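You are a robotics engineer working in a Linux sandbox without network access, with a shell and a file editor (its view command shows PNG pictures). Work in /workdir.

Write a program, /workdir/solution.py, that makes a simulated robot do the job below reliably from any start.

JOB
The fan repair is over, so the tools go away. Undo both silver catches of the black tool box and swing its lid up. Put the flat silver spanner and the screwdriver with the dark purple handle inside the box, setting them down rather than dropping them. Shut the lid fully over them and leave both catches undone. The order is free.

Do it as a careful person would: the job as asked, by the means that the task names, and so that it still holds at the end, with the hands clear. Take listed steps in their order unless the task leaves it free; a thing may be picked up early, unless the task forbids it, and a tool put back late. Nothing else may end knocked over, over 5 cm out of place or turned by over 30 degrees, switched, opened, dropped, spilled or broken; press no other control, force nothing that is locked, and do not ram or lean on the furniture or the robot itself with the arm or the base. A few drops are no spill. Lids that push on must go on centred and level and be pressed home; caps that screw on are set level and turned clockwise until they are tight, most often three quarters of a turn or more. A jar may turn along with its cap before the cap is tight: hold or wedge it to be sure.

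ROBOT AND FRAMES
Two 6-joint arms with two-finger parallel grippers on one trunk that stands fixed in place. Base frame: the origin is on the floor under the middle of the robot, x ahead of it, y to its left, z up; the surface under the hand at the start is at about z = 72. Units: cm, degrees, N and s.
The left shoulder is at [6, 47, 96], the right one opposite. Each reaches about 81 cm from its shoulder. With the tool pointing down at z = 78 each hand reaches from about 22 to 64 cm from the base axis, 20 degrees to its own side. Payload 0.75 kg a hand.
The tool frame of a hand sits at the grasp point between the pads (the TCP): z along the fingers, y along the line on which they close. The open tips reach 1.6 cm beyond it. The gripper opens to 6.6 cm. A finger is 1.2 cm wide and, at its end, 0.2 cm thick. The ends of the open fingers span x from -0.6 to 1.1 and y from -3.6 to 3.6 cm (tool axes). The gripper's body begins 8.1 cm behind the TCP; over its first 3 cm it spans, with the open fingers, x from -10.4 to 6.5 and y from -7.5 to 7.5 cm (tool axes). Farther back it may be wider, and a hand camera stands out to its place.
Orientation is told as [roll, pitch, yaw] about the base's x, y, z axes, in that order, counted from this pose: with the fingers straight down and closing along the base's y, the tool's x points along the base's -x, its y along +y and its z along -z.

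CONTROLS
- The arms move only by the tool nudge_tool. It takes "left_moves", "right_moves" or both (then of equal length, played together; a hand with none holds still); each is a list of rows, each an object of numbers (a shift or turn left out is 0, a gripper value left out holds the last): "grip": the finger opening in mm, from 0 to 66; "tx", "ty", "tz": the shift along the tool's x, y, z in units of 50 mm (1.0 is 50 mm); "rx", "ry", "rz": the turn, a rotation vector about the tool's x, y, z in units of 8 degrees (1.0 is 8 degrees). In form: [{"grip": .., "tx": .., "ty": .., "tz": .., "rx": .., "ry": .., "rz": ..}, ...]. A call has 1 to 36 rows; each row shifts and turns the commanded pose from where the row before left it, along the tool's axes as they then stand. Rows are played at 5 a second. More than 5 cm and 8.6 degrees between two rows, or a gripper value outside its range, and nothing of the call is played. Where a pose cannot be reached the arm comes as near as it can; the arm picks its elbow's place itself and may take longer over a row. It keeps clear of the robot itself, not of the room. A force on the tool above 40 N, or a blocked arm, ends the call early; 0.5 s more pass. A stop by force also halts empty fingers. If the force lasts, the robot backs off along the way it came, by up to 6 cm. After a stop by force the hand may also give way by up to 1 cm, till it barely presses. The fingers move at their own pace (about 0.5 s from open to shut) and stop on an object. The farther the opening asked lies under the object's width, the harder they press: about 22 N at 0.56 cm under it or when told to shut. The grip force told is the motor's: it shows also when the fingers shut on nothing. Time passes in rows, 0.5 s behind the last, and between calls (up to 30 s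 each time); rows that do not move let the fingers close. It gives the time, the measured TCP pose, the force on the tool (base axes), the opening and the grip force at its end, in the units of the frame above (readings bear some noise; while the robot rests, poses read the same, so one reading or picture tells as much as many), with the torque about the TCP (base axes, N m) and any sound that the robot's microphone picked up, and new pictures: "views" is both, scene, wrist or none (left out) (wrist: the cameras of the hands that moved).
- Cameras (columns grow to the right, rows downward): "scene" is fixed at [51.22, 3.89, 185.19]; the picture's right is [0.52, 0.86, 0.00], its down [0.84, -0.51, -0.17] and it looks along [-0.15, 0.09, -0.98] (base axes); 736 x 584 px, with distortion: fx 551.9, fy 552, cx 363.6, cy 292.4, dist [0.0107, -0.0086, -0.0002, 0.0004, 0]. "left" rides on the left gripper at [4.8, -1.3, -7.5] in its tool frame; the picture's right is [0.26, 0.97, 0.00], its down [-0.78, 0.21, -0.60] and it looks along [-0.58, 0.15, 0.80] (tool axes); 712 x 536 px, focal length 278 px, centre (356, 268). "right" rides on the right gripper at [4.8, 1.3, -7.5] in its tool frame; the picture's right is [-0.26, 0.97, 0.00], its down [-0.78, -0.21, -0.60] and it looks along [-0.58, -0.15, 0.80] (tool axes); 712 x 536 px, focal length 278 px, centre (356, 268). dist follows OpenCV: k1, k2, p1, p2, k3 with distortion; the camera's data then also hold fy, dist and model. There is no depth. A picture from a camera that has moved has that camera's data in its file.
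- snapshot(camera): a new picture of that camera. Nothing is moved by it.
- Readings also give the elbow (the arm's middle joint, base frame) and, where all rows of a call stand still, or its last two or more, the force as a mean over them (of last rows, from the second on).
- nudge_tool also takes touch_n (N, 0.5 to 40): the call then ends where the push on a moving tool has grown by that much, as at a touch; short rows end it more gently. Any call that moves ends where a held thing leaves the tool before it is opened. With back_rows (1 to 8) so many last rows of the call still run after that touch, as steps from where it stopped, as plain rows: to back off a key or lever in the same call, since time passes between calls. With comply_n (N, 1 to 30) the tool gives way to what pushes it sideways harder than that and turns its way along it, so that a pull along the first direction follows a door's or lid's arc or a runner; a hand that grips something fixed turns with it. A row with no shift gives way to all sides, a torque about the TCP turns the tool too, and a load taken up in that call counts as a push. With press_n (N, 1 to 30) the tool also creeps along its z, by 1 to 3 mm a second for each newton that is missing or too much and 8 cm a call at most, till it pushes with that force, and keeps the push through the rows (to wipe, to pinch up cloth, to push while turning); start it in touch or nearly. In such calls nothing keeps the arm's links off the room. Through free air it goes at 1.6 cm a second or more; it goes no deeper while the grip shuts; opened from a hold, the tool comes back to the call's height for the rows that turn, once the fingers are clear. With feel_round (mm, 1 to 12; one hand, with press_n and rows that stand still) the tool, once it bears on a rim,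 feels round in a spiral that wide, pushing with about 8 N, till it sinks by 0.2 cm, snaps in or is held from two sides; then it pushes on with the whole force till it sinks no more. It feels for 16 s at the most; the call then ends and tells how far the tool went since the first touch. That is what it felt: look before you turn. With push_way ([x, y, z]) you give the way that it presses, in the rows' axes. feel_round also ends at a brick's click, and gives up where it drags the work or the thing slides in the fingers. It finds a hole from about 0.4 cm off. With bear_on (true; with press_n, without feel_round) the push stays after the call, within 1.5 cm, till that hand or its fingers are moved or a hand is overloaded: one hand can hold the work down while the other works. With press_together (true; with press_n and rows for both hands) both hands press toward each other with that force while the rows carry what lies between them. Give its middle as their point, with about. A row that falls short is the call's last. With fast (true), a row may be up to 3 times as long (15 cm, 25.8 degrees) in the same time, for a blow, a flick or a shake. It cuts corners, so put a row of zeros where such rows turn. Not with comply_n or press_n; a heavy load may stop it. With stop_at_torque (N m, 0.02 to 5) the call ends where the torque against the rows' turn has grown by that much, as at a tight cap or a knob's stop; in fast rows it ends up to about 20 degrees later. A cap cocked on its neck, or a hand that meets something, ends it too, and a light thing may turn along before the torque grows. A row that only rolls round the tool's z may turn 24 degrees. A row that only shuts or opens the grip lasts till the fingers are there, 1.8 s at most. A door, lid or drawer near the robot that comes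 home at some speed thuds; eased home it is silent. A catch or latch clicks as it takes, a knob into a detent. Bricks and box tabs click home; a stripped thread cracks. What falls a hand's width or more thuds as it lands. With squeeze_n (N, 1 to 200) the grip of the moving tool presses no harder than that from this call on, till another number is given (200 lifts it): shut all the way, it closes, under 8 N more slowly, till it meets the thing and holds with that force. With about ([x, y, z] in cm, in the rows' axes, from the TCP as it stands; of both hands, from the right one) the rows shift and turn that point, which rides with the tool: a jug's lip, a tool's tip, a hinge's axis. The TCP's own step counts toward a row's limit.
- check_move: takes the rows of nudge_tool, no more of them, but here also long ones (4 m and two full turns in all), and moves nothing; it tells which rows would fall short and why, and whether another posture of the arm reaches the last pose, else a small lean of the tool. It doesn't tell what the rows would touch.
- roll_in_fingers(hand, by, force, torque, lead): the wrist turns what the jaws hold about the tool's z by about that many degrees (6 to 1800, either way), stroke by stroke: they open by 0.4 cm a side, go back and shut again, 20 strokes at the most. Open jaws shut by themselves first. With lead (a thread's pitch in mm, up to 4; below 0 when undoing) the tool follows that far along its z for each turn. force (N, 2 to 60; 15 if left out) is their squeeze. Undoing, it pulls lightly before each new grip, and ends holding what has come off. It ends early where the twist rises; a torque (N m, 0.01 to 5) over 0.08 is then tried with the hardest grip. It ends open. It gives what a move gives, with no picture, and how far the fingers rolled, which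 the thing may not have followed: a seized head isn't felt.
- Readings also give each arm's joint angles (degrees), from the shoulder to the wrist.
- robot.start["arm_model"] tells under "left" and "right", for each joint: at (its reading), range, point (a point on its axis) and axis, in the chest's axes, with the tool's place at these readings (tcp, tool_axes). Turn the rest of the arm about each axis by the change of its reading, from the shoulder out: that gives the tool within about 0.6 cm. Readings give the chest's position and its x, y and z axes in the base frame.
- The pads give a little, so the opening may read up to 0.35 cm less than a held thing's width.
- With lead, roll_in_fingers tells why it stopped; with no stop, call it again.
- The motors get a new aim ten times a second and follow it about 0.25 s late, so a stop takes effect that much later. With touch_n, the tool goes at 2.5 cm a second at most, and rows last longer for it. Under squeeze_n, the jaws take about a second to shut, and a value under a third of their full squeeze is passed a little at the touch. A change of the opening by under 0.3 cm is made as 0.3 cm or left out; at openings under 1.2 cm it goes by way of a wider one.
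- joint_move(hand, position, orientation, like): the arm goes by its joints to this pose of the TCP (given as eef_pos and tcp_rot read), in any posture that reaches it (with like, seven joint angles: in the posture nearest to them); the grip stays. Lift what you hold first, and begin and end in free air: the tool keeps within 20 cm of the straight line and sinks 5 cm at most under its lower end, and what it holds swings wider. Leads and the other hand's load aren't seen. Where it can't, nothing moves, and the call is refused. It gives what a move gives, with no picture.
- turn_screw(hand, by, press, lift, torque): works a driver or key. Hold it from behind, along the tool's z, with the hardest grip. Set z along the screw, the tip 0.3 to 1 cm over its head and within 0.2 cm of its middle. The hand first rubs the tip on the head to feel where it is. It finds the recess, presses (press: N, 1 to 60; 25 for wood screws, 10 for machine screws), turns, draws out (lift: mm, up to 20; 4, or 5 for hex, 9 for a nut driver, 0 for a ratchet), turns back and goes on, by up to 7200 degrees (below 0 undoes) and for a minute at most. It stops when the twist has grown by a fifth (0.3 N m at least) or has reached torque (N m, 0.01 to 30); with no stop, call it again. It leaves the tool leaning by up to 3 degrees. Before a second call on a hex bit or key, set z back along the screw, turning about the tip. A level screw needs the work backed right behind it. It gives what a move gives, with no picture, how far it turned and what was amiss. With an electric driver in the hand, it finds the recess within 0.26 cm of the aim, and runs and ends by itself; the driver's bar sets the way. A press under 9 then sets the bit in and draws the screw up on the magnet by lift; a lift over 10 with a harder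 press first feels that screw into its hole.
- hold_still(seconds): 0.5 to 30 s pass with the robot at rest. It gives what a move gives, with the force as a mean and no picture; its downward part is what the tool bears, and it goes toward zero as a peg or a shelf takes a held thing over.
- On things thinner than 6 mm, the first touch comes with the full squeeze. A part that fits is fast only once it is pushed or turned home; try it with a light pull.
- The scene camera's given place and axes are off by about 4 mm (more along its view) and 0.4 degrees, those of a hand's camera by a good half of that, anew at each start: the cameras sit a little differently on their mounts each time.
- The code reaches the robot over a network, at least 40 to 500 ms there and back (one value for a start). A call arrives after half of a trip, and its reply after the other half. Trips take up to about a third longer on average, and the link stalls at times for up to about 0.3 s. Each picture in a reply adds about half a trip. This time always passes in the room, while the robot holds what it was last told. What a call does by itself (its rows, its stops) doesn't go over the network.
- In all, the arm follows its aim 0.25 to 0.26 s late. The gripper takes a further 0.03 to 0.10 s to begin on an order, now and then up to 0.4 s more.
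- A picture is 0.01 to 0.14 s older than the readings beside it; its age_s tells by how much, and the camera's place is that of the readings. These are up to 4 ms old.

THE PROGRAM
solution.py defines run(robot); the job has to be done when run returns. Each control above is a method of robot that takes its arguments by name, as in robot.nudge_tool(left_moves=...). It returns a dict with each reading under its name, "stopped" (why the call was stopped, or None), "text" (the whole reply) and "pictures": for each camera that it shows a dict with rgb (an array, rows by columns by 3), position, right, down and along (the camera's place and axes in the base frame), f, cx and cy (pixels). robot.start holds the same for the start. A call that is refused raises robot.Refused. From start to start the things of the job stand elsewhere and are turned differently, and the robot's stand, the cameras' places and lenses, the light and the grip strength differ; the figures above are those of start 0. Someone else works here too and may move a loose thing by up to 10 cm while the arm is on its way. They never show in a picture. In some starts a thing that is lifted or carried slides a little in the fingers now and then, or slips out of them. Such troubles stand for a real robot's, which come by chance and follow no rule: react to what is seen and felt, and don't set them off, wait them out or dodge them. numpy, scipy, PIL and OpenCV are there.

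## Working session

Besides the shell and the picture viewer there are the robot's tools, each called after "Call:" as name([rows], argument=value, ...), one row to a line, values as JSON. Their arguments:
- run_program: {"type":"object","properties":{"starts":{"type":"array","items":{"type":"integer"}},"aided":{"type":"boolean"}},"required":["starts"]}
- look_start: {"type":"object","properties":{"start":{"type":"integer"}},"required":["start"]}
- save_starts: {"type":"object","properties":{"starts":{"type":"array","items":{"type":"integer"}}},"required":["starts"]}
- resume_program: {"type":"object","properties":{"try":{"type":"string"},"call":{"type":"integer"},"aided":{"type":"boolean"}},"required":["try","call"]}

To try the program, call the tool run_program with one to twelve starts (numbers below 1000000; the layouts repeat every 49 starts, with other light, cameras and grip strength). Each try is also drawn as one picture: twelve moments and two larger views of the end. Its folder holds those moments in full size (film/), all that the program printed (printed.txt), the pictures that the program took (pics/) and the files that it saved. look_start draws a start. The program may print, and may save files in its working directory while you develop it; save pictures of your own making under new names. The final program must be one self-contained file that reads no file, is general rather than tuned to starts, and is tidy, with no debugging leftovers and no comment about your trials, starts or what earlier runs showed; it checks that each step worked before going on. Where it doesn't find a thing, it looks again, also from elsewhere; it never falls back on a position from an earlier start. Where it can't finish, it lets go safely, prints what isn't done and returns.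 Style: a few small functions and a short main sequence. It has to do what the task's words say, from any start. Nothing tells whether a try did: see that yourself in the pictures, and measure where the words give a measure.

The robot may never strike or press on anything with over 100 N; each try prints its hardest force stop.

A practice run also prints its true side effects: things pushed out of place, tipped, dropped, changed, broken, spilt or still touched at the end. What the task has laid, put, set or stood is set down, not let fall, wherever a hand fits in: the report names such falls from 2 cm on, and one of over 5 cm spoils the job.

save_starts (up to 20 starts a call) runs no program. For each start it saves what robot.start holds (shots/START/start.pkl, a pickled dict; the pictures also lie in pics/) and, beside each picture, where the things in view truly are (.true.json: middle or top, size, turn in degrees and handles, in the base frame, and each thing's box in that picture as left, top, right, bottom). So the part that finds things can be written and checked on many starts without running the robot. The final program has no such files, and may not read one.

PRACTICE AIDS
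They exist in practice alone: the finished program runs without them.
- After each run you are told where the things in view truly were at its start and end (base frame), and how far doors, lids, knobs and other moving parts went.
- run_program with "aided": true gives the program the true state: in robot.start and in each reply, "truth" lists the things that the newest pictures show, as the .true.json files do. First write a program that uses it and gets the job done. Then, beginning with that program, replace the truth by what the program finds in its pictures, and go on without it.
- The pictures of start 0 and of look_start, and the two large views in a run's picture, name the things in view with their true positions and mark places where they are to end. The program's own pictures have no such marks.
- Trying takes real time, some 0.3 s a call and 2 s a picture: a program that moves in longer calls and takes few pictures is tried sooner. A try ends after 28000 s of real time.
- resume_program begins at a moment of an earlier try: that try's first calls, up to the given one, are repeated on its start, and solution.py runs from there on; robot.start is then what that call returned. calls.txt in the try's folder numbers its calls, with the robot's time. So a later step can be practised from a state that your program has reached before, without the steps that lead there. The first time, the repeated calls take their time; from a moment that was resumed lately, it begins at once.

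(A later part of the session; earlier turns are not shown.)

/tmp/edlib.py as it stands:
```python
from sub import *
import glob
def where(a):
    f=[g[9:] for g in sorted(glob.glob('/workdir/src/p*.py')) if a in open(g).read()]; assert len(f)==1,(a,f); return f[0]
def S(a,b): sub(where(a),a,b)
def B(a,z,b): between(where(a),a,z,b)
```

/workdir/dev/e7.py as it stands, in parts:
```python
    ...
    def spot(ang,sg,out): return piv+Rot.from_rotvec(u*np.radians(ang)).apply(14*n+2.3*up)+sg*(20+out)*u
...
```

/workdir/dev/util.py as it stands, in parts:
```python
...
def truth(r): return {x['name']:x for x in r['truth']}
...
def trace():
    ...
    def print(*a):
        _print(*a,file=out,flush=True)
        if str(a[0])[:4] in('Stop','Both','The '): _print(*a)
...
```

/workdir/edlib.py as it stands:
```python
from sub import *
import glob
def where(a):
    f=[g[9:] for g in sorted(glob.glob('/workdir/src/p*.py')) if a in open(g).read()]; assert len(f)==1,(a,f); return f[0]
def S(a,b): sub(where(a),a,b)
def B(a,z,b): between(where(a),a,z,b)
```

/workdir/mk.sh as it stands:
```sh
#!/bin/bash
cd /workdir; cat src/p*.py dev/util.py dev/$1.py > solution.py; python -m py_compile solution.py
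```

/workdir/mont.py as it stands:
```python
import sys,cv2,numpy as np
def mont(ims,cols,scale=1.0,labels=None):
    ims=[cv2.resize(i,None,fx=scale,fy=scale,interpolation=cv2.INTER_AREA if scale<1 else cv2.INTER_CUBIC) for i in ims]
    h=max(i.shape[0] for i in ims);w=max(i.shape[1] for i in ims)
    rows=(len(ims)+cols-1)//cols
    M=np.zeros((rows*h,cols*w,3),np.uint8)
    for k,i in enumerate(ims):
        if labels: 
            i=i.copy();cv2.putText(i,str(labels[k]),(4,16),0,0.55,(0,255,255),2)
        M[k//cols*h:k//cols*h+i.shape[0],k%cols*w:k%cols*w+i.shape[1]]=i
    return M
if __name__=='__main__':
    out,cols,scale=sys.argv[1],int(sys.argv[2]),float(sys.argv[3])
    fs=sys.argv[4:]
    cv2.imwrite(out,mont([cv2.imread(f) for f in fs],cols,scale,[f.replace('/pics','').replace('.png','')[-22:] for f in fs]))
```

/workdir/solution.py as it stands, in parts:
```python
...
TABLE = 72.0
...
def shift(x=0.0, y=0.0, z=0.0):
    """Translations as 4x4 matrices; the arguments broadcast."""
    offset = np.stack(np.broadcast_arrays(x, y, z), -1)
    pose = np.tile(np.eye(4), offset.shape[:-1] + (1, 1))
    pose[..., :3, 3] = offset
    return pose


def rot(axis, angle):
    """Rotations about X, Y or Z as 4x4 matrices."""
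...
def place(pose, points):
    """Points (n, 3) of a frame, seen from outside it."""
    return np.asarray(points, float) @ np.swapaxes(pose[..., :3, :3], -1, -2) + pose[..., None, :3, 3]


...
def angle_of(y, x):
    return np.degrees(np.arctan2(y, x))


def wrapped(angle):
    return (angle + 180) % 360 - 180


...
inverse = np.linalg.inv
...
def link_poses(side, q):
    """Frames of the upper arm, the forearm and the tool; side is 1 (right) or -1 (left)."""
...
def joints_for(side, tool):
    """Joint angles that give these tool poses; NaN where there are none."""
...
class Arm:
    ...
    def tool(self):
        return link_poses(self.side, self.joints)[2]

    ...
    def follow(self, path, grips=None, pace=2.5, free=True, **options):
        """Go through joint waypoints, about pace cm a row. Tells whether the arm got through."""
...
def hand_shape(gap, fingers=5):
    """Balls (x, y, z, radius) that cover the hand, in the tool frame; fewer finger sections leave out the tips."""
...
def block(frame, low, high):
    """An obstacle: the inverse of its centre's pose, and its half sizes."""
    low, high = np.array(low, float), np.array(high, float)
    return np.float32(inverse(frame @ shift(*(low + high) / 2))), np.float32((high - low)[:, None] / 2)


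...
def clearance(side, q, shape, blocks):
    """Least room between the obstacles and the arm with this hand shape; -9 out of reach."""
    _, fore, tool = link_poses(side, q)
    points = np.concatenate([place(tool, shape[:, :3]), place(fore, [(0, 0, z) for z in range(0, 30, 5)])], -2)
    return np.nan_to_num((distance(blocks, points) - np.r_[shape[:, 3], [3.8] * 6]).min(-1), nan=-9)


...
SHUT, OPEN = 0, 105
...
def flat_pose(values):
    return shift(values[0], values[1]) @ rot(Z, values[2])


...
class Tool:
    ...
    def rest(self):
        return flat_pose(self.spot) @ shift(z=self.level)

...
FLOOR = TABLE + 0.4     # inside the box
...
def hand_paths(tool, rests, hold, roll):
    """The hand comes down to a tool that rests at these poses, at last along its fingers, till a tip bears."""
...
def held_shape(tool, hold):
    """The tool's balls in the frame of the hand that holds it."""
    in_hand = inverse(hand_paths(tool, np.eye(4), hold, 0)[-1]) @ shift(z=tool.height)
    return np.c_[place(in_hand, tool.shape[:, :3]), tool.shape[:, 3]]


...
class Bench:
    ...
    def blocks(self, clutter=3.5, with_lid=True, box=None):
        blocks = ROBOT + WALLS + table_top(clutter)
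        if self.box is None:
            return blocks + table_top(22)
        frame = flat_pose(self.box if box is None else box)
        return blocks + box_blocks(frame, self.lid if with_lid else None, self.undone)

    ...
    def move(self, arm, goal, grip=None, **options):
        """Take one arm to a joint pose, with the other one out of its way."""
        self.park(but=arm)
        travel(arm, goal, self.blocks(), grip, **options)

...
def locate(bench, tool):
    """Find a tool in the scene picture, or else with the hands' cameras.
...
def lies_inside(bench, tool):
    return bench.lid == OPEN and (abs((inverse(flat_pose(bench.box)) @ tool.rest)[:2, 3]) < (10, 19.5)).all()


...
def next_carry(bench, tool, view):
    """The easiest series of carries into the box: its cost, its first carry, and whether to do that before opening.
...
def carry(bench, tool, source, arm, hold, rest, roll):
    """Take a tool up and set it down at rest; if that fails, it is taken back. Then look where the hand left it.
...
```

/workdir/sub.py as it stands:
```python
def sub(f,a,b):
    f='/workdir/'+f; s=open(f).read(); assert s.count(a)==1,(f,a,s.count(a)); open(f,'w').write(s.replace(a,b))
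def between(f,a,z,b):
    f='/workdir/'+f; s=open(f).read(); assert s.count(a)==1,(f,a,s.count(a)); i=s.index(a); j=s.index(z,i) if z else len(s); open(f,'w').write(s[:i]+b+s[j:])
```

```bash
cd /workdir; p=runs/062_start157647/pics; python mont.py v/m.png 3 0.85 $p/116_scene.png $p/117_left.png $p/129_left.png $p/131_scene.png $p/152_left.png $p/154_scene.png
```

```text
(no output)
```

View /workdir/v/m.png

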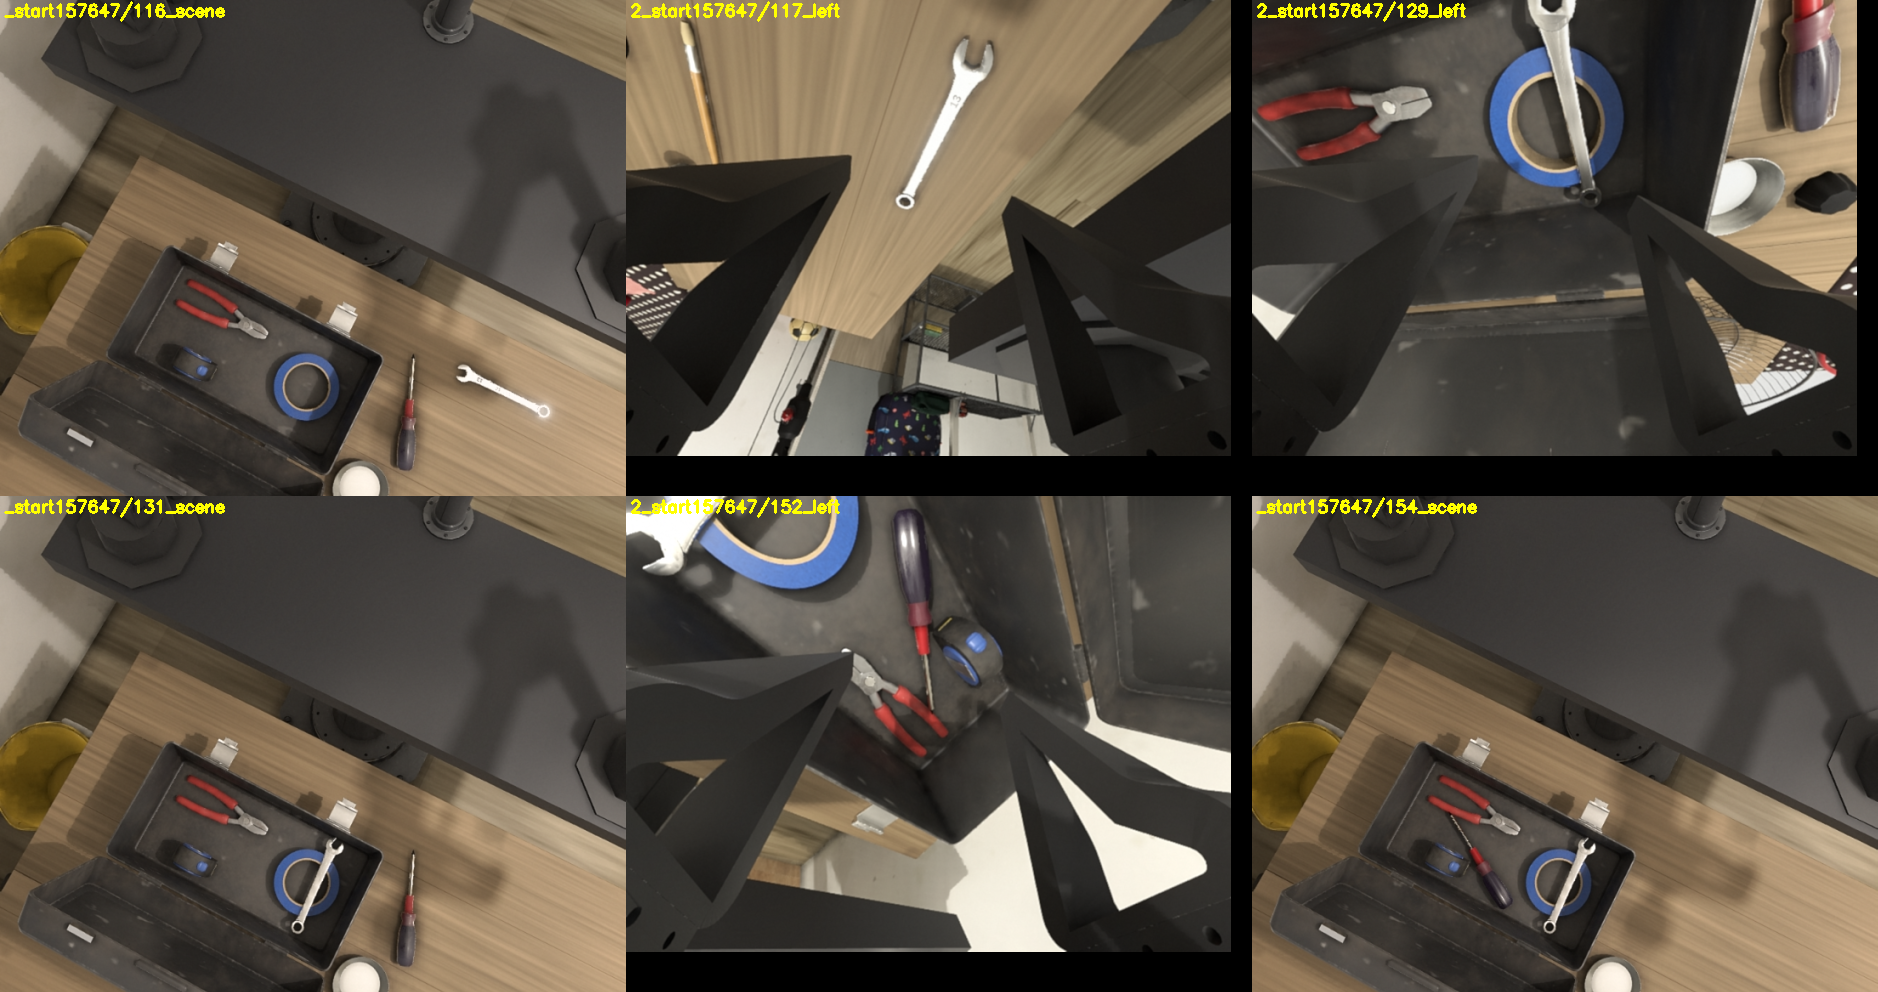

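```bash
cd /workdir; grep -l "slipped into" runs/*/printed.txt runs/*/trace.txt 2>/dev/null; for f in runs/0[456]*/trace.txt; do grep -H -A3 "NOT OK.*\(left\|slip\|fell\|lost\)" $f | cut -c1-210; done | grep -v "^--" | head -70
```

```text
runs/054_start45/printed.txt
runs/062_start157647/printed.txt
runs/050_start117/trace.txt
runs/051_start128/trace.txt
runs/051_start132/trace.txt
runs/051_start134/trace.txt
runs/056_start48/trace.txt
runs/057_start48/trace.txt
runs/045_start58/trace.txt:   come_down l 299.0 err [ 0.9 -0.7  1.9] gap 3.28 ner [37.3, 29.7, 72.4] 128.0 t1 ver [32.8, 18.6, 73.3] -122.0 t30  NOT OK stopped in row 8 (left hand): the force on the tool passed
runs/045_start58/trace.txt- find spa None [ 37.8  29.9 309. ] 1.07
runs/045_start58/trace.txt- next spa l [  0 180] 0 -> [30. -2. 72.] 80 0 6s
runs/045_start58/trace.txt- find spa l [ 37.5  29.9 309. ] 1.64
runs/045_start61/trace.txt:   swing_by_handle l 373.7 err [-0.   0.  -0.1] gap 2.21 l 100.0 r 100.0 lid -0.0 box [45.2, -4.9, 78.1] 105.0 t0  NOT OK stopped in row 3 (left hand): the force on the tool passed it
runs/045_start61/trace.txt-TEXT ['left_force: [-5.4, 3.4, 0.2]', 'left_grip_force: 30.2', 'stopped in row 3 (left hand): the force on the tool passed its limit at 40 N (the readings are from after the stop); th
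runs/045_start61/trace.txt:   swing_by_handle l 374.9 err [ 6.3  1.7 -5.3] gap 2.21 l 100.0 r 100.0 lid 0.8 box [45.2, -4.9, 78.1] 105.0 t0  NOT OK stopped in row 3 (left hand): the force on the tool passed its
runs/045_start61/trace.txt-   swing_by_handle l 376.1 err [-0.1 -0.1  0.3] gap 5.52 l 100.0 r 100.0 lid -0.0 box [45.2, -4.9, 78.1] 105.0 t0  
runs/045_start61/trace.txt- look [45.42 -4.44 15.04] 0 [0.91, 0.26]
runs/045_start61/trace.txt-   swing_by_handle l 397.7 err [-0.1  0.  -0.2] gap 2.21 l 100.0 r 100.0 lid -0.0 box [45.2, -4.9, 78.1] 105.0 t0  
runs/045_start61/trace.txt:   swing_by_handle l 399.3 err [ 6.1  1.7 -5.4] gap 2.21 l 100.0 r 100.0 lid -0.0 box [45.2, -4.9, 78.1] 105.0 t0  NOT OK stopped in row 6 (left hand): the force on the tool passed it
runs/045_start61/trace.txt-   swing_by_handle l 400.5 err [ 0.  -0.1  0.3] gap 5.52 l 100.0 r 100.0 lid -0.0 box [45.2, -4.9, 78.1] 105.0 t0  
runs/045_start61/trace.txt- look [45.42 -4.42 15.06] 0 [0.91, 0.26]
runs/045_start61/trace.txt-   swing_by_handle l 422.0 err [-0.   0.  -0.1] gap 2.21 l 100.0 r 100.0 lid -0.0 box [45.2, -4.9, 78.1] 105.0 t0  
runs/045_start61/trace.txt:   swing_by_handle l 423.3 err [ 6.4  1.8 -5.4] gap 2.21 l 100.0 r 100.0 lid -0.0 box [45.2, -4.8, 78.1] 105.0 t0  NOT OK stopped in row 4 (left hand): the force on the tool passed it
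runs/045_start61/trace.txt-   swing_by_handle l 424.5 err [ 0.1 -0.2  0.8] gap 5.52 l 100.0 r 100.0 lid -0.0 box [45.2, -4.8, 78.1] 105.0 t0  
runs/045_start61/trace.txt- look [45.37 -4.38 15.03] 0 [0.9, 0.26]
runs/045_start61/trace.txt-   swing_by_handle l 445.0 err [ 0.  -0.   0.1] gap 2.21 l 100.0 r 100.0 lid -0.0 box [45.2, -4.8, 78.1] 105.0 t0  
runs/045_start61/trace.txt:   swing_by_handle l 446.9 err [ 6.2  1.6 -5.1] gap 2.2 l 100.0 r 100.0 lid -0.0 box [45.2, -4.8, 78.1] 105.0 t0  NOT OK stopped in row 7 (left hand): the force on the tool passed its
runs/045_start61/trace.txt-   swing_by_handle l 448.1 err [-0.  -0.1  0.4] gap 5.5 l 100.0 r 100.0 lid -0.0 box [45.2, -4.8, 78.1] 105.0 t0  
runs/045_start61/trace.txt-Stopped: the lid did not follow. Not done: open the lid, put the tools in, shut the lid.
runs/045_start61/trace.txt-   let_go l 451.2 err [-0.1  0.   0.7] gap 5.5 l 100.0 r 100.0 lid -0.0 box [45.2, -4.8, 78.1] 105.0 t0  
runs/047_start110/trace.txt:   set_down l 554.2 err [-0.6  0.1  0.1] gap 3.04 ner [25.5, 25.9, 72.4] -96.0 t1 ver [45.3, 25.2, 73.3] -141.0 t30  NOT OK stopped in row 4 (left hand): the force on the tool passed
runs/047_start110/trace.txt- find spa None [ 25.8  25.6 264. ] 1.09
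runs/047_start110/trace.txt- next spa l [20  0] 3 -> [42.  -5.8 72.4] 78 -10 7s
runs/047_start110/trace.txt- find spa l [25.7 26.4 84. ] 1.71
runs/047_start110/trace.txt:   come_down l 720.9 err [ 0.4 -0.9  3.2] gap 2.75 ner [41.0, 3.0, 72.8] -56.0 t1 ver [40.0, -1.9, 76.8] -89.0 t25  NOT OK stopped in row 8 (left hand): the force on the tool passed 
runs/047_start110/trace.txt-   come_down l 734.2 err [ 0.2 -0.3  0.3] gap 2.75 ner [41.0, 3.0, 72.8] -56.0 t1 ver [45.1, 24.8, 73.3] -142.0 t24  
runs/047_start110/trace.txt-   set_down l 736.6 err [ 0.1 -0.2  0. ] gap 4.45 ner [41.0, 3.0, 72.8] -56.0 t1 ver [45.1, 24.9, 73.3] -142.0 t30  
runs/047_start110/trace.txt- find scr None [ 45.7  25.  219. ] 0.58
runs/047_start51/trace.txt:   go_up r 490.8 err [ 0.1 -0.1 -6.6] gap 0.0 l 100.0 r 100.0 lid 105.0 box [47.9, -4.9, 78.1] -94.0 t0  NOT OK stopped in row 6 (right hand): the held thing left the tool; the comman
runs/047_start51/trace.txt- find spa None [ 27.7   1.3 255. ] 0.94
runs/047_start51/trace.txt- next spa r [-10   0] 0 -> [50.9 -6.5 72.4] 56 -10 4s
runs/047_start51/trace.txt- find spa r [27.6  1.8 75. ] 1.67
runs/047_start51/trace.txt:   go_up r 525.0 err [ 0.1  0.  -6.5] gap 0.0 l 100.0 r 100.0 lid 105.0 box [47.9, -4.9, 78.1] -94.0 t0  NOT OK stopped in row 6 (right hand): the held thing left the tool; the comman
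runs/047_start51/trace.txt- find spa None [ 26.9   1.2 246. ] 1.01
runs/047_start51/trace.txt- next spa r [0 0] 0 -> [47.7 -9.3 72.4] 101 0 4s
runs/047_start51/trace.txt- find spa r [ 26.7   1.3 249. ] 1.61
runs/047_start75/trace.txt:   go_up l 589.5 err [ 0.1 -0.2 -5.9] gap 0.0 l 100.0 r 100.0 lid 105.0 box [50.7, -18.8, 78.1] 77.0 t0  NOT OK stopped in row 6 (left hand): the held thing left the tool; the command
runs/047_start75/trace.txt- find spa None [ 40.9  23.7 219. ] 1.0
runs/047_start75/trace.txt- next spa l [-10 180] 0 -> [32. 10. 72.] 20 0 13s
runs/047_start75/trace.txt- find spa l [ 40.9  23.7 222. ] 1.51
runs/048_start110/trace.txt:   go_up l 450.9 err [-0.1 -0.1  0. ] gap 0.0 l 100.0 r 100.0 lid 105.0 box [44.6, -5.0, 78.1] 104.0 t0 heard: thud NOT OK stopped in row 13 (left hand): the held thing left the tool
runs/048_start110/trace.txt- find spa None [26.2 26.6 84. ] 1.11
runs/048_start110/trace.txt- next spa l [-10   0] 3 -> [43.7 -0.2 72.4] -60 0 6s
runs/048_start110/trace.txt- find spa l [ 26.   26.9 264. ] 1.79
runs/048_start110/trace.txt:   come_down l 489.9 err [-0.2  0.   0.4] gap 0.0 ner [45.0, 0.6, 73.2] 114.0 t155 ver [45.7, 25.7, 73.3] -140.0 t30  NOT OK stopped in row 8 (left hand): the held thing left the too
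runs/048_start110/trace.txt- look [43.17 -5.01 16.48] 105 [0.59, 0.6]
runs/048_start110/trace.txt- find spa None [ 51.4   4.6 234. ] 0.41
runs/048_start110/trace.txt- find spa l [47.7 26.1 33. ] 0.34
runs/048_start117/trace.txt:   travel l 324.9 err [0.3 0.5 0.7] gap 0.0 ner [55.6, 1.8, 72.8] 65.0 t179 ver [40.5, 48.1, 73.3] -122.0 t30  NOT OK stopped in row 22 (left hand): the held thing left the tool; the
runs/048_start117/trace.txt- find spa None [ 37.9 -51.4 348. ] 0.4
runs/048_start117/trace.txt- find spa l [ 58.4  27.6 345. ] 0.17
runs/048_start117/trace.txt- find spa l [ 37.2 -22.  108. ] 0.88
runs/048_start120/trace.txt:   go_up r 326.8 err [ 0.  -0.2 -0.1] gap 0.0 l 100.0 r 100.0 lid 105.0 box [51.1, -6.7, 78.1] -88.0 t0 heard: thud NOT OK stopped in row 13 (right hand): the held thing left the too
runs/048_start120/trace.txt- find spa None [27.6 12.7 96. ] 0.72
runs/048_start120/trace.txt- next spa r [ 20 180] 0 -> [54.4 -7.6 72.4] -117 10 27s
runs/048_start120/trace.txt- find spa r [ 27.4  12.2 276. ] 1.51
runs/048_start120/trace.txt:   travel r 380.2 err [-21.9  18.6   5.1] gap 0.0 ner [27.3, 11.6, 72.4] -77.0 t1 ver [27.6, -4.2, 73.3] 121.0 t30 heard: thud NOT OK stopped in row 4 (right hand): the held thing le
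runs/048_start120/trace.txt- find spa None [ 27.6  12.1 102. ] 0.72
runs/048_start120/trace.txt- next spa r [ 20 180] 0 -> [54.4 -6.1 72.4] -118 10 14s
runs/048_start120/trace.txt- find spa r [ 27.5  11.6 282. ] 1.5
runs/049_start98/trace.txt:   go_up r 421.6 err [-0.2 -0.1 -8.2] gap 0.0 l 100.0 r 100.0 lid 105.0 box [45.1, -10.3, 78.1] -89.0 t0  NOT OK stopped in row 5 (right hand): the held thing left the tool; the comma
runs/049_start98/trace.txt- find spa None [ 28.3 -10.7 297. ] 0.71
runs/049_start98/trace.txt- next spa r [-10   0] 0 -> [49.1 -9.6 72.4] 61 -10 6s
runs/049_start98/trace.txt- find spa r [ 28.2 -10.5 117. ] 0.84
runs/050_start117/trace.txt:   come_down l 325.6 err [-0.1 -0.   2.9] gap 0.0 ner [54.9, -2.5, 72.8] 60.0 t1 ver [40.5, 48.1, 73.3] -122.0 t30  NOT OK stopped in row 6 (left hand): the held thing left the tool;
runs/050_start117/trace.txt- find spa l [ 53.4  -4.6 240. ] 0.96
runs/050_start117/trace.txt- next spa r [-20   0] 0 -> [52.9 -5.5 72.4] 74 -10 13s
runs/050_start117/trace.txt- find spa r [54.8 -2.2 60. ] 0.71
```

```bash
cd /workdir; for r in 050_start117 051_start128 051_start132 051_start134 056_start48 057_start48; do echo "## $r $(grep '== open the lid' runs/$r/trace.txt)"; grep -A22 "held thing le" runs/$r/trace.txt | grep -v "^TEXT\| scr " | grep -v "^ *find spa None" | cut -c1-125 | sed 's/ver \[.*//' | head -16; done; grep -c "held thing le" runs/05[2-9]*/trace.txt runs/060*/trace.txt | grep -v ":0"
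```

```text
## 050_start117 
   come_down l 325.6 err [-0.1 -0.   2.9] gap 0.0 ner [54.9, -2.5, 72.8] 60.0 t1 
 find spa l [ 53.4  -4.6 240. ] 0.96
 next spa r [-20   0] 0 -> [52.9 -5.5 72.4] 74 -10 13s
 find spa r [54.8 -2.2 60. ] 0.71
 find spa r [54.4 -2.3 60. ] 0.63
 next spa r [-30   0] 0 -> [52.9  0.5 72.4] 44 0 12s
 find spa r [54.4 -2.3 60. ] 0.61
 find spa r [54.4 -2.3 60. ] 0.66
 next spa r [-30 180] 0 -> [53.9 -1.  72.4] 74 -10 12s
 find spa r [55.  -2.3 60. ] 0.58
 find spa r [54.7 -2.4 60. ] 0.65
 next spa r [-30   0] 0 -> [51.9 -7.  72.4] 89 0 16s
 find spa r [54.4 -2.3 60. ] 0.58
   come_down r 500.5 err [0.7 1.4 3.2] gap 3.24 ner [54.9, -2.5, 72.8] 60.0 t1 
 find spa r [54.4 -2.3 60. ] 0.64
Not done: the spanner slipped into the box and could not be laid down anew.
## 051_start128 == open the lid [ 55.6   -0.89 180.9 ]
## 051_start132 == open the lid [ 45.5   -2.16 178.24]
## 051_start134 == open the lid [ 55.52   0.7  179.51]
## 056_start48 == open the lid [ 50.67 -10.85 179.87]
   go_up l 509.5 err [-0.2  0.1 -0.7] gap 0.0 l 100.0 r 100.0 lid 105.0 box [50.4, -10.1, 78.1] -90.0 t0  NOT OK stopped in r
 next spa l [-40   0] 0 -> [52.7 -4.9 72.4] -60 0 6s
 find spa l [ 45.   23.9 354. ] 1.51
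   come_down l 536.4 err [ 0.  -0.2  0.5] gap 3.2 ner [43.9, 24.7, 72.4] -5.0 t1 
   take_up l 537.5 err [-0.  0. -0.] gap 3.23 ner [43.9, 24.7, 72.4] -5.0 t1 
   take_up l 538.7 err [ 0.  -0.2  0. ] gap 1.25 ner [44.0, 24.6, 72.4] -5.0 t1 
   go_up l 541.1 err [-0.1  0.1 -7.3] gap 0.0 l 100.0 r 100.0 lid 105.0 box [50.4, -10.1, 78.1] -90.0 t0  NOT OK stopped in r
 next spa l [-40   0] 0 -> [52.7 -4.9 72.4] -60 0 5s
 find spa l [ 44.   23.8 180. ] 1.62
   come_down l 567.3 err [ 0.2 -0.1  0.6] gap 3.2 ner [43.4, 24.5, 72.4] 1.0 t1 
   take_up l 568.5 err [0.2 0.1 0.1] gap 3.33 ner [43.4, 24.5, 72.4] 1.0 t1 
   take_up l 570.9 err [ 0.1 -0.1  0.1] gap 1.25 ner [43.4, 24.5, 72.4] 1.0 t1 
   come_down l 586.2 err [ 0.7 -0.8  2.7] gap 1.25 ner [53.2, -4.7, 75.2] -58.0 t1 
   come_down l 600.8 err [ 0.2 -0.3  0.3] gap 1.25 ner [43.3, 24.4, 72.4] 1.0 t1 
   set_down l 602.9 err [ 0.1 -0.1  0.1] gap 3.25 ner [43.4, 24.4, 72.4] 1.0 t1 
 find spa l [44.3 23.6  0. ] 1.66
## 057_start48 == open the lid [ 50.36 -10.89 180.23]
   come_down l 322.6 err [-0.1  0.2  6.1] gap 0.0 ner [56.3, 0.2, 72.8] 77.0 t179 
 find spa l [55.4 -2.7 81. ] 0.53
 next spa inf None 10s
Not done: the spanner slipped into the box and could not be laid down anew.
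saved s5 t 333.1
== put the tools in [ 50.35 -10.91 180.28]
   swing_by_rim r 356.5 err [-0.   0.  -0.3] gap 1.05 l 100.0 r 100.0 lid 75.1 box [50.6, -10.2, 78.1] -88.0 t0  
   swing_by_rim r 363.9 err [-0.1 -0.6 -0.8] gap 6.55 l 100.0 r 100.0 lid 12.4 box [50.6, -10.3, 78.1] -88.0 t0  
   swing_by_rim r 371.3 err [-0.  -0.5 -0.3] gap 6.53 l 100.0 r 100.0 lid -0.0 box [50.6, -10.3, 78.1] -88.0 t0  
   swing_by_rim r 373.9 err [ 0.  -0.5 -0.3] gap 6.53 l 100.0 r 100.0 lid -0.0 box [50.6, -10.3, 78.1] -88.0 t0  
 look [ 50.68 -11.05 181.31] 0 [0.93, 0.41]
saved s6 t 382.8
== shut the lid [ 50.68 -11.04 181.3 ]
Both tools are in the box, the lid is shut and the catches are undone.
runs/056_start48/trace.txt:6
runs/057_start48/trace.txt:2
```

```bash
cd /workdir; cat > /tmp/ed.py <<'EOF'
from edlib import *
S('''        self.opening, self.rolls = width + 1.8, rolls
''','''        self.opening, self.rolls, self.grasp = width + 1.8, rolls, balance
''')
S('block(self.rest @ shift(self.balance), (-2','block(self.rest @ shift(self.grasp), (-2')
S('grasp = shift(tool.balance, 0, tool.height) @','grasp = shift(tool.grasp, 0, tool.height) @')
S('''    """What it costs to take a tool up or set it down, for each arm, hold and resting pose, at the best roll."""

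    def __init__(self, arms, tool, rests, rolls, blocks, room, surface=None):''','''    """What it costs to take a tool up or set it down, for each arm, hold and resting pose, at the best roll.

    A snug tool touches the obstacles already, so only the hand has to keep clear of them."""

    def __init__(self, arms, tool, rests, rolls, blocks, room, surface=None, snug=False):''')
S('''                paths, shape = hand_paths(tool, rests, hold, roll), np.vstack([hand, held_shape(tool, hold)])
''','''                paths = hand_paths(tool, rests, hold, roll)
                shape = hand if snug else np.vstack([hand, held_shape(tool, hold)])
''')
S('''FLOOR = TABLE + 0.4     # inside the box
''','''FLOOR = TABLE + 0.4     # inside the box
HEAPS = 2.3, 0, 0, 1.2, 0       # how high above the floor a tool that has slipped in is sought, miss by miss
''')
S('''    arms, here = bench.arms, tool.rest[None]
''','''    arms, here, slipped = bench.arms, tool.rest[None], lies_inside(bench, tool)
''')
S('''later, 0.3, floor if tool.level == FLOOR else None)''','''later, 0.3, floor if slipped else None, slipped)''')
S('''and len(rests) and tool.level == TABLE:''','''and len(rests) and not slipped:''')
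S('''def come_down(arm, path''','''def easiest_grasp(bench, tool, view):
    """Choose where to grip the tool, and give its next carry. Among the things in the box that may be off balance."""
    plans = {}
    for offset in (0, -3, 3) if lies_inside(bench, tool) else (0,):
        tool.grasp = tool.balance + offset
        plans[tool.grasp] = next_carry(bench, tool, view)
    tool.grasp = min(plans, key=lambda grasp: plans[grasp][0] + abs(grasp - tool.balance) / 6)
    return plans[tool.grasp]


def come_down(arm, path''')
S('''    tool.spot = np.r_[left[:2, 3], angle_of(left[1, 0], left[0, 0])]
''','''    tool.spot, tool.level = np.r_[left[:2, 3], angle_of(left[1, 0], left[0, 0])], TABLE
''')
B('''    for _ in range(12):
        view = not tool.stowed''','''        sure, before = before''','''    for _ in range(14):
        view = not tool.stowed and (view or locate(bench, tool))
        slipped = lies_inside(bench, tool)
        if not view or slipped and tool.misses >= len(HEAPS):
            break
        tool.level = FLOOR + HEAPS[tool.misses] if slipped else TABLE
        cost, (arm, hold, roll, *goal), early = easiest_grasp(bench, tool, view)
        if cost == np.inf and slipped:
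            tool.misses += 1
            continue
        if cost == np.inf:
            break
        if bench.lid == SHUT and not early:
            return True
''')
EOF
PYTHONPATH=/workdir python /tmp/ed.py; sed -n '/^def advance(/,/^def advance_tools/p' src/p*.py
cat > dev/e40.py <<'EOF'
_run=run
def run(robot):
    global set_down, take_up
    import sys
    trace(); sd=set_down; tu=take_up; left=[4]; rng=np.random.default_rng(int(robot.start['pictures']['scene']['f']*100))
    def local(b,r):
        t=truth(r).get('spanner')
        return t and (place(inverse(flat_pose(b.box)),[t['centre']])[0].round(1),round(wrapped(t['yaw']-b.box[2])),t['tilt'])
    def take_up(b,arm,tool,path):
        ins=lies_inside(b,tool); m=tool.misses; before=local(b,robot.snapshot(camera='scene')) if ins else None; ok=tu(b,arm,tool,path)
        if ins: print('RETAKE',ok,'misses',m,'level',round(tool.level-FLOOR,1),'grasp',tool.grasp,'true',before,'seen',(inverse(flat_pose(b.box))@tool.rest)[:2,3].round(1),round(wrapped(tool.spot[2]-b.box[2])),'gap',arm.gap)
        return ok
    def set_down(b,arm,tool,hold,path,within):
        end=link_poses(arm.side,path[-1])[2]; B=flat_pose(b.box)
        if tool.name=='spanner' and left[0] and within<9 and b.lid==OPEN and (abs((inverse(B)@end)[:2,3])<(10,19)).all():
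            left[0]-=1; b.move(arm,path[0],load=[held_shape(tool,hold)])
            if rng.random()<.35: arm.follow(path[1:rng.integers(2,4)],pace=1.5)
            else:
                for _ in range(50):
                    top=link_poses(arm.side,path[0])[2]; want=place(B,[(rng.uniform(-3.5,3.5),-np.sign(B[0,0])*arm.side*rng.uniform(-5,14),0)])[0]
                    q=joints_for(arm.side,shift(*(want-top[:3,3])[:2],rng.uniform(2,7))@top@rot(Z,rng.uniform(-30,30)))
                    if clearance(arm.side,q,hand_shape(4),b.blocks())>2: b.move(arm,q,load=[held_shape(tool,hold)]); break
            arm.follow([arm.joints],3,free=False); at=arm.parted_at; arm.follow([arm.joints],0,free=False)
            if arm.tool[2,3]<86: arm.follow(path[:1])
            print('DROP',local(b,robot.snapshot(camera='scene'))); return False
        return sd(b,arm,tool,hold,path,within)
    _run(robot)
EOF
./mk.sh e40; sed -i 's/for _ in range(14):/for _ in range(30):/' solution.py
```

```text
def advance(bench, tool):
    """Bring a tool into the open box; while that is shut, to a place from which it can go in. Tells whether it did.

    A tool that has slipped into the box is taken up again and laid on a free place."""
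    before, view = None, None
    for _ in range(14):
        view = not tool.stowed and (view or locate(bench, tool))
        slipped = lies_inside(bench, tool)
        if not view or slipped and tool.misses >= len(HEAPS):
            break
        tool.level = FLOOR + HEAPS[tool.misses] if slipped else TABLE
        cost, (arm, hold, roll, *goal), early = easiest_grasp(bench, tool, view)
        if cost == np.inf and slipped:
            tool.misses += 1
            continue
        if cost == np.inf:
            break
        if bench.lid == SHUT and not early:
            return True
        sure, before = before is not None and corner_shift(before, tool.spot) < 2, tool.spot
        source = aimed_path(bench, tool, sure, arm, hold, roll)
        if source is None:
            view = None
        elif clearance(arm.side, source, hand_shape(tool.opening), bench.blocks(-5)).min() > -0.2:    # or plan anew
            view = carry(bench, tool, source, arm, hold, *goal)
    if not tool.stowed and lies_inside(bench, tool):
        print(f"Not done: the {tool.name} slipped into the box and could not be laid down anew.")
        tool.stowed = True
    return tool.stowed


def advance_tools(bench):
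```

Call:
run_program(starts=[157647,30958,349897,510621,67691,185748,382755,373], aided=true)

```text
start 157647: the program ran to its end; ended at 905 s after 286 calls; force stops 0; side effects: none; picture: runs/063_start157647/film.png
truly, at the start (base frame, cm): left tool box catch middle [36.4, 6.9, 84.3], turned to 0.0 degrees (shut 0.0, open 100.0); right tool box catch middle [35.8, -15.5, 84.3], turned to 0.0 degrees (shut 0.0, open 100.0); tool box lid middle [47.3, -4.6, 88.7], turned to -0.0 degrees (shut 0.0, open 105.0); spanner middle [32.4, 37.3, 72.4], turned -89.0 degrees; tool box middle [47.4, -4.6, 78.1], turned -91.0 degrees; cross-head screwdriver middle [32.8, -0.7, 73.5], turned -94.0 degrees
truly, at the end (base frame, cm): left tool box catch middle [34.6, 6.2, 81.4], turned to 100.0 degrees (shut 0.0, open 100.0); right tool box catch middle [34.8, -16.2, 81.4], turned to 100.0 degrees (shut 0.0, open 100.0); tool box lid middle [47.1, -4.9, 88.7], turned to -0.0 degrees (shut 0.0, open 105.0); spanner middle [50.2, -8.5, 72.8], turned 75.0 degrees; tool box middle [47.2, -4.9, 78.1], turned -90.0 degrees; cross-head screwdriver middle [48.2, -10.9, 73.7], turned -98.0 degrees
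truly, parts that move: left tool box catch turns from 0 (shut) to 100 (open) degrees: 0 at the start, 0 to 100 on the way, 100 at the end; right tool box catch turns from 0 (shut) to 100 (open) degrees: 0 at the start, 0 to 100 on the way, 100 at the end; tool box lid turns from 0 (shut) to 105 (open) degrees: -0 at the start, -0 to 105 on the way, -0 at the end
Both tools are in the box, the lid is shut and the catches are undone.

start 30958: the program ran to its end; ended at 496 s after 136 calls; force stops 0; side effects: spanner was dropped, not set down; picture: runs/063_start30958/film.png
truly, at the start (base frame, cm): left tool box catch middle [44.6, 11.2, 84.3], turned to 0.0 degrees (shut 0.0, open 100.0); right tool box catch middle [44.6, -11.2, 84.3], turned to 0.0 degrees (shut 0.0, open 100.0); tool box lid middle [55.8, 0.0, 88.7], turned to -0.0 degrees (shut 0.0, open 105.0); spanner middle [37.2, 40.0, 72.4], turned 92.0 degrees; tool box middle [55.9, 0.0, 78.1], turned -90.0 degrees; cross-head screwdriver middle [36.2, 12.4, 73.5], turned 102.0 degrees
truly, at the end (base frame, cm): left tool box catch middle [43.0, 10.4, 81.4], turned to 100.0 degrees (shut 0.0, open 100.0); right tool box catch middle [43.0, -12.0, 81.4], turned to 100.0 degrees (shut 0.0, open 100.0); tool box lid middle [55.4, -0.7, 88.7], turned to -0.0 degrees (shut 0.0, open 105.0); spanner middle [55.2, 2.0, 72.8], turned -15.0 degrees; tool box middle [55.5, -0.7, 78.1], turned -90.0 degrees
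truly, parts that move: left tool box catch turns from 0 (shut) to 100 (open) degrees: 0 at the start, 0 to 100 on the way, 100 at the end; right tool box catch turns from 0 (shut) to 100 (open) degrees: 0 at the start, 0 to 100 on the way, 100 at the end; tool box lid turns from 0 (shut) to 105 (open) degrees: -0 at the start, -0 to 105 on the way, -0 at the end; right table drawer slides from 0 (shut) to 300 (open) mm: 0 at the start, 0 to 0 on the way, 0 at the end; left table drawer slides from 0 (shut) to 300 (open) mm: 0 at the start, 0 to 0 on the way, 0 at the end; rim ring clip turns from 0 (shut) to 80 (open) degrees: 80 at the start, 80 to 80 on the way, 80 at the end
Both tools are in the box, the lid is shut and the catches are undone.

start 349897: the program ran to its end; ended at 1208 s after 310 calls; force stops 1, the hardest at 40 N; side effects: none; picture: runs/063_start349897/film.png
truly, at the start (base frame, cm): left tool box catch middle [39.6, 6.2, 84.3], turned to 0.0 degrees (shut 0.0, open 100.0); right tool box catch middle [39.6, -16.2, 84.3], turned to 0.0 degrees (shut 0.0, open 100.0); tool box lid middle [50.8, -5.0, 88.7], turned to -0.0 degrees (shut 0.0, open 105.0); spanner middle [28.4, 38.1, 72.4], turned -92.0 degrees; tool box middle [50.9, -5.0, 78.1], turned -90.0 degrees; cross-head screwdriver middle [32.3, -2.4, 73.5], turned -73.0 degrees
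truly, at the end (base frame, cm): left tool box catch middle [37.6, 4.8, 81.4], turned to 100.0 degrees (shut 0.0, open 100.0); right tool box catch middle [38.2, -17.6, 81.4], turned to 100.0 degrees (shut 0.0, open 100.0); tool box lid middle [50.4, -6.1, 88.7], turned to -0.0 degrees (shut 0.0, open 105.0); spanner middle [51.2, -4.0, 72.8], turned 140.0 degrees; tool box middle [50.5, -6.1, 78.1], turned -89.0 degrees
truly, parts that move: left tool box catch turns from 0 (shut) to 100 (open) degrees: 0 at the start, 0 to 100 on the way, 100 at the end; right tool box catch turns from 0 (shut) to 100 (open) degrees: 0 at the start, 0 to 100 on the way, 100 at the end; tool box lid turns from 0 (shut) to 105 (open) degrees: -0 at the start, -0 to 105 on the way, -0 at the end
Both tools are in the box, the lid is shut and the catches are undone.

start 510621: the program ran to its end; ended at 679 s after 217 calls; force stops 0; side effects: spanner was dropped, not set down; picture: runs/063_start510621/film.png
truly, at the start (base frame, cm): left tool box catch middle [45.2, 4.8, 84.3], turned to 0.0 degrees (shut 0.0, open 100.0); right tool box catch middle [45.0, -17.6, 84.3], turned to 0.0 degrees (shut 0.0, open 100.0); tool box lid middle [56.3, -6.5, 88.7], turned to -0.0 degrees (shut 0.0, open 105.0); spanner middle [35.8, 33.4, 72.4], turned -29.0 degrees; tool box middle [56.4, -6.5, 78.1], turned -91.0 degrees; cross-head screwdriver middle [34.7, -3.4, 73.5], turned -93.0 degrees
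truly, at the end (base frame, cm): left tool box catch middle [43.9, 4.0, 81.4], turned to 100.0 degrees (shut 0.0, open 100.0); right tool box catch middle [44.1, -18.4, 81.4], turned to 100.0 degrees (shut 0.0, open 100.0); tool box lid middle [56.4, -7.1, 88.7], turned to -0.0 degrees (shut 0.0, open 105.0); spanner middle [56.3, -6.0, 72.8], turned -14.0 degrees; tool box middle [56.5, -7.1, 78.1], turned -89.0 degrees; cross-head screwdriver middle [54.6, -7.5, 73.7], turned 121.0 degrees
truly, parts that move: left tool box catch turns from 0 (shut) to 100 (open) degrees: 0 at the start, 0 to 100 on the way, 100 at the end; right tool box catch turns from 0 (shut) to 100 (open) degrees: 0 at the start, 0 to 100 on the way, 100 at the end; tool box lid turns from 0 (shut) to 105 (open) degrees: -0 at the start, -0 to 105 on the way, -0 at the end; right table drawer slides from 0 (shut) to 300 (open) mm: 0 at the start, 0 to 0 on the way, 0 at the end; rim ring clip turns from 0 (shut) to 80 (open) degrees: 80 at the start, 80 to 80 on the way, 80 at the end
Both tools are in the box, the lid is shut and the catches are undone.

start 67691: the program ran to its end; ended at 596 s after 167 calls; force stops 0; side effects: spanner was dropped, not set down; picture: runs/063_start67691/film.png
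truly, at the start (base frame, cm): left tool box catch middle [39.9, 5.0, 84.3], turned to 0.0 degrees (shut 0.0, open 100.0); right tool box catch middle [40.1, -17.4, 84.3], turned to 0.0 degrees (shut 0.0, open 100.0); tool box lid middle [51.2, -6.1, 88.7], turned to -0.0 degrees (shut 0.0, open 105.0); spanner middle [43.1, 27.4, 72.4], turned -132.0 degrees; tool box middle [51.3, -6.1, 78.1], turned -90.0 degrees; cross-head screwdriver middle [28.6, -3.5, 73.5], turned 117.0 degrees
truly, at the end (base frame, cm): left tool box catch middle [38.5, 4.0, 81.4], turned to 100.0 degrees (shut 0.0, open 100.0); right tool box catch middle [39.3, -18.4, 81.4], turned to 100.0 degrees (shut 0.0, open 100.0); tool box lid middle [51.3, -6.7, 88.7], turned to -0.0 degrees (shut 0.0, open 105.0); spanner middle [49.0, -3.8, 75.1], turned 55.0 degrees; tool box middle [51.4, -6.7, 78.1], turned -88.0 degrees
truly, parts that move: left tool box catch turns from 0 (shut) to 100 (open) degrees: 0 at the start, 0 to 100 on the way, 100 at the end; right tool box catch turns from 0 (shut) to 100 (open) degrees: 0 at the start, 0 to 100 on the way, 100 at the end; tool box lid turns from 0 (shut) to 105 (open) degrees: -0 at the start, -0 to 105 on the way, -0 at the end; rim ring clip turns from 0 (shut) to 80 (open) degrees: 80 at the start, 80 to 80 on the way, 80 at the end
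Both tools are in the box, the lid is shut and the catches are undone.

start 185748: the program ran to its end; ended at 913 s after 269 calls; force stops 0; side effects: none; picture: runs/063_start185748/film.png
truly, at the start (base frame, cm): left tool box catch middle [35.5, 10.5, 84.3], turned to 0.0 degrees (shut 0.0, open 100.0); right tool box catch middle [34.9, -11.9, 84.3], turned to 0.0 degrees (shut 0.0, open 100.0); tool box lid middle [46.4, -1.0, 88.7], turned to -0.0 degrees (shut 0.0, open 105.0); spanner middle [42.0, 26.6, 72.4], turned -2.0 degrees; tool box middle [46.5, -1.0, 78.1], turned -92.0 degrees; cross-head screwdriver middle [27.1, -2.8, 73.5], turned -108.0 degrees
truly, at the end (base frame, cm): left tool box catch middle [34.1, 9.7, 81.4], turned to 100.0 degrees (shut 0.0, open 100.0); right tool box catch middle [34.0, -12.7, 81.4], turned to 100.0 degrees (shut 0.0, open 100.0); tool box lid middle [46.5, -1.6, 88.7], turned to -0.0 degrees (shut 0.0, open 105.0); spanner middle [49.9, -6.1, 72.8], turned -93.0 degrees; tool box middle [46.6, -1.6, 78.1], turned -90.0 degrees
truly, parts that move: left tool box catch turns from 0 (shut) to 100 (open) degrees: 0 at the start, 0 to 100 on the way, 100 at the end; right tool box catch turns from 0 (shut) to 100 (open) degrees: 0 at the start, 0 to 100 on the way, 100 at the end; tool box lid turns from 0 (shut) to 105 (open) degrees: -0 at the start, -0 to 105 on the way, -0 at the end; right table drawer slides from 0 (shut) to 300 (open) mm: 0 at the start, 0 to 0 on the way, 0 at the end; left table drawer slides from 0 (shut) to 300 (open) mm: 0 at the start, 0 to 0 on the way, 0 at the end
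Both tools are in the box, the lid is shut and the catches are undone.

start 382755: the program ran to its end; ended at 1109 s after 319 calls; force stops 0; side effects: none; picture: runs/063_start382755/film.png
truly, at the start (base frame, cm): left tool box catch middle [60.7, -10.9, 84.3], turned to 0.0 degrees (shut 0.0, open 100.0); right tool box catch middle [56.5, 11.1, 84.3], turned to 0.0 degrees (shut 0.0, open 100.0); tool box lid middle [47.6, -2.0, 88.7], turned to -0.0 degrees (shut 0.0, open 105.0); spanner middle [28.7, 36.6, 72.4], turned -128.0 degrees; tool box middle [47.5, -2.0, 78.1], turned 101.0 degrees; cross-head screwdriver middle [28.1, 12.4, 73.5], turned 84.0 degrees
truly, at the end (base frame, cm): left tool box catch middle [61.8, -8.4, 81.4], turned to 100.0 degrees (shut 0.0, open 100.0); right tool box catch middle [55.5, 13.1, 81.4], turned to 100.0 degrees (shut 0.0, open 100.0); tool box lid middle [46.7, -1.2, 88.7], turned to -0.0 degrees (shut 0.0, open 105.0); spanner middle [44.1, 5.9, 72.8], turned -57.0 degrees; tool box middle [46.6, -1.2, 78.1], turned 106.0 degrees; cross-head screwdriver middle [47.9, -3.2, 73.7], turned -26.0 degrees
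truly, parts that move: left tool box catch turns from 0 (shut) to 100 (open) degrees: 0 at the start, 0 to 100 on the way, 100 at the end; right tool box catch turns from 0 (shut) to 100 (open) degrees: 0 at the start, 0 to 100 on the way, 100 at the end; tool box lid turns from 0 (shut) to 105 (open) degrees: -0 at the start, -0 to 105 on the way, -0 at the end; right table drawer slides from 0 (shut) to 300 (open) mm: 0 at the start, 0 to 0 on the way, 0 at the end; rim ring clip turns from 0 (shut) to 80 (open) degrees: 80 at the start, 80 to 80 on the way, 80 at the end
Both tools are in the box, the lid is shut and the catches are undone.

start 373: the program ran to its end; ended at 866 s after 191 calls; force stops 0; side effects: none; picture: runs/063_start373/film.png
truly, at the start (base frame, cm): left tool box catch middle [44.6, 11.2, 84.3], turned to 0.0 degrees (shut 0.0, open 100.0); right tool box catch middle [44.6, -11.2, 84.3], turned to 0.0 degrees (shut 0.0, open 100.0); tool box lid middle [55.8, 0.0, 88.7], turned to -0.0 degrees (shut 0.0, open 105.0); spanner middle [46.7, 40.9, 72.4], turned 104.0 degrees; tool box middle [55.9, 0.0, 78.1], turned -90.0 degrees; cross-head screwdriver middle [36.0, 6.3, 73.5], turned 72.0 degrees
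truly, at the end (base frame, cm): left tool box catch middle [43.2, 10.1, 81.4], turned to 100.0 degrees (shut 0.0, open 100.0); right tool box catch middle [43.7, -12.3, 81.4], turned to 100.0 degrees (shut 0.0, open 100.0); tool box lid middle [55.9, -0.9, 88.7], turned to -0.0 degrees (shut 0.0, open 105.0); spanner middle [56.2, 1.0, 72.8], turned -29.0 degrees; tool box middle [56.0, -0.9, 78.1], turned -89.0 degrees
truly, parts that move: left tool box catch turns from 0 (shut) to 100 (open) degrees: 0 at the start, 0 to 100 on the way, 100 at the end; right tool box catch turns from 0 (shut) to 100 (open) degrees: 0 at the start, 0 to 100 on the way, 100 at the end; tool box lid turns from 0 (shut) to 105 (open) degrees: -0 at the start, -0 to 105 on the way, -0 at the end; right table drawer slides from 0 (shut) to 300 (open) mm: 0 at the start, 0 to 0 on the way, 0 at the end; rim ring clip turns from 0 (shut) to 80 (open) degrees: 80 at the start, 80 to 80 on the way, 80 at the end
Both tools are in the box, the lid is shut and the catches are undone.
```

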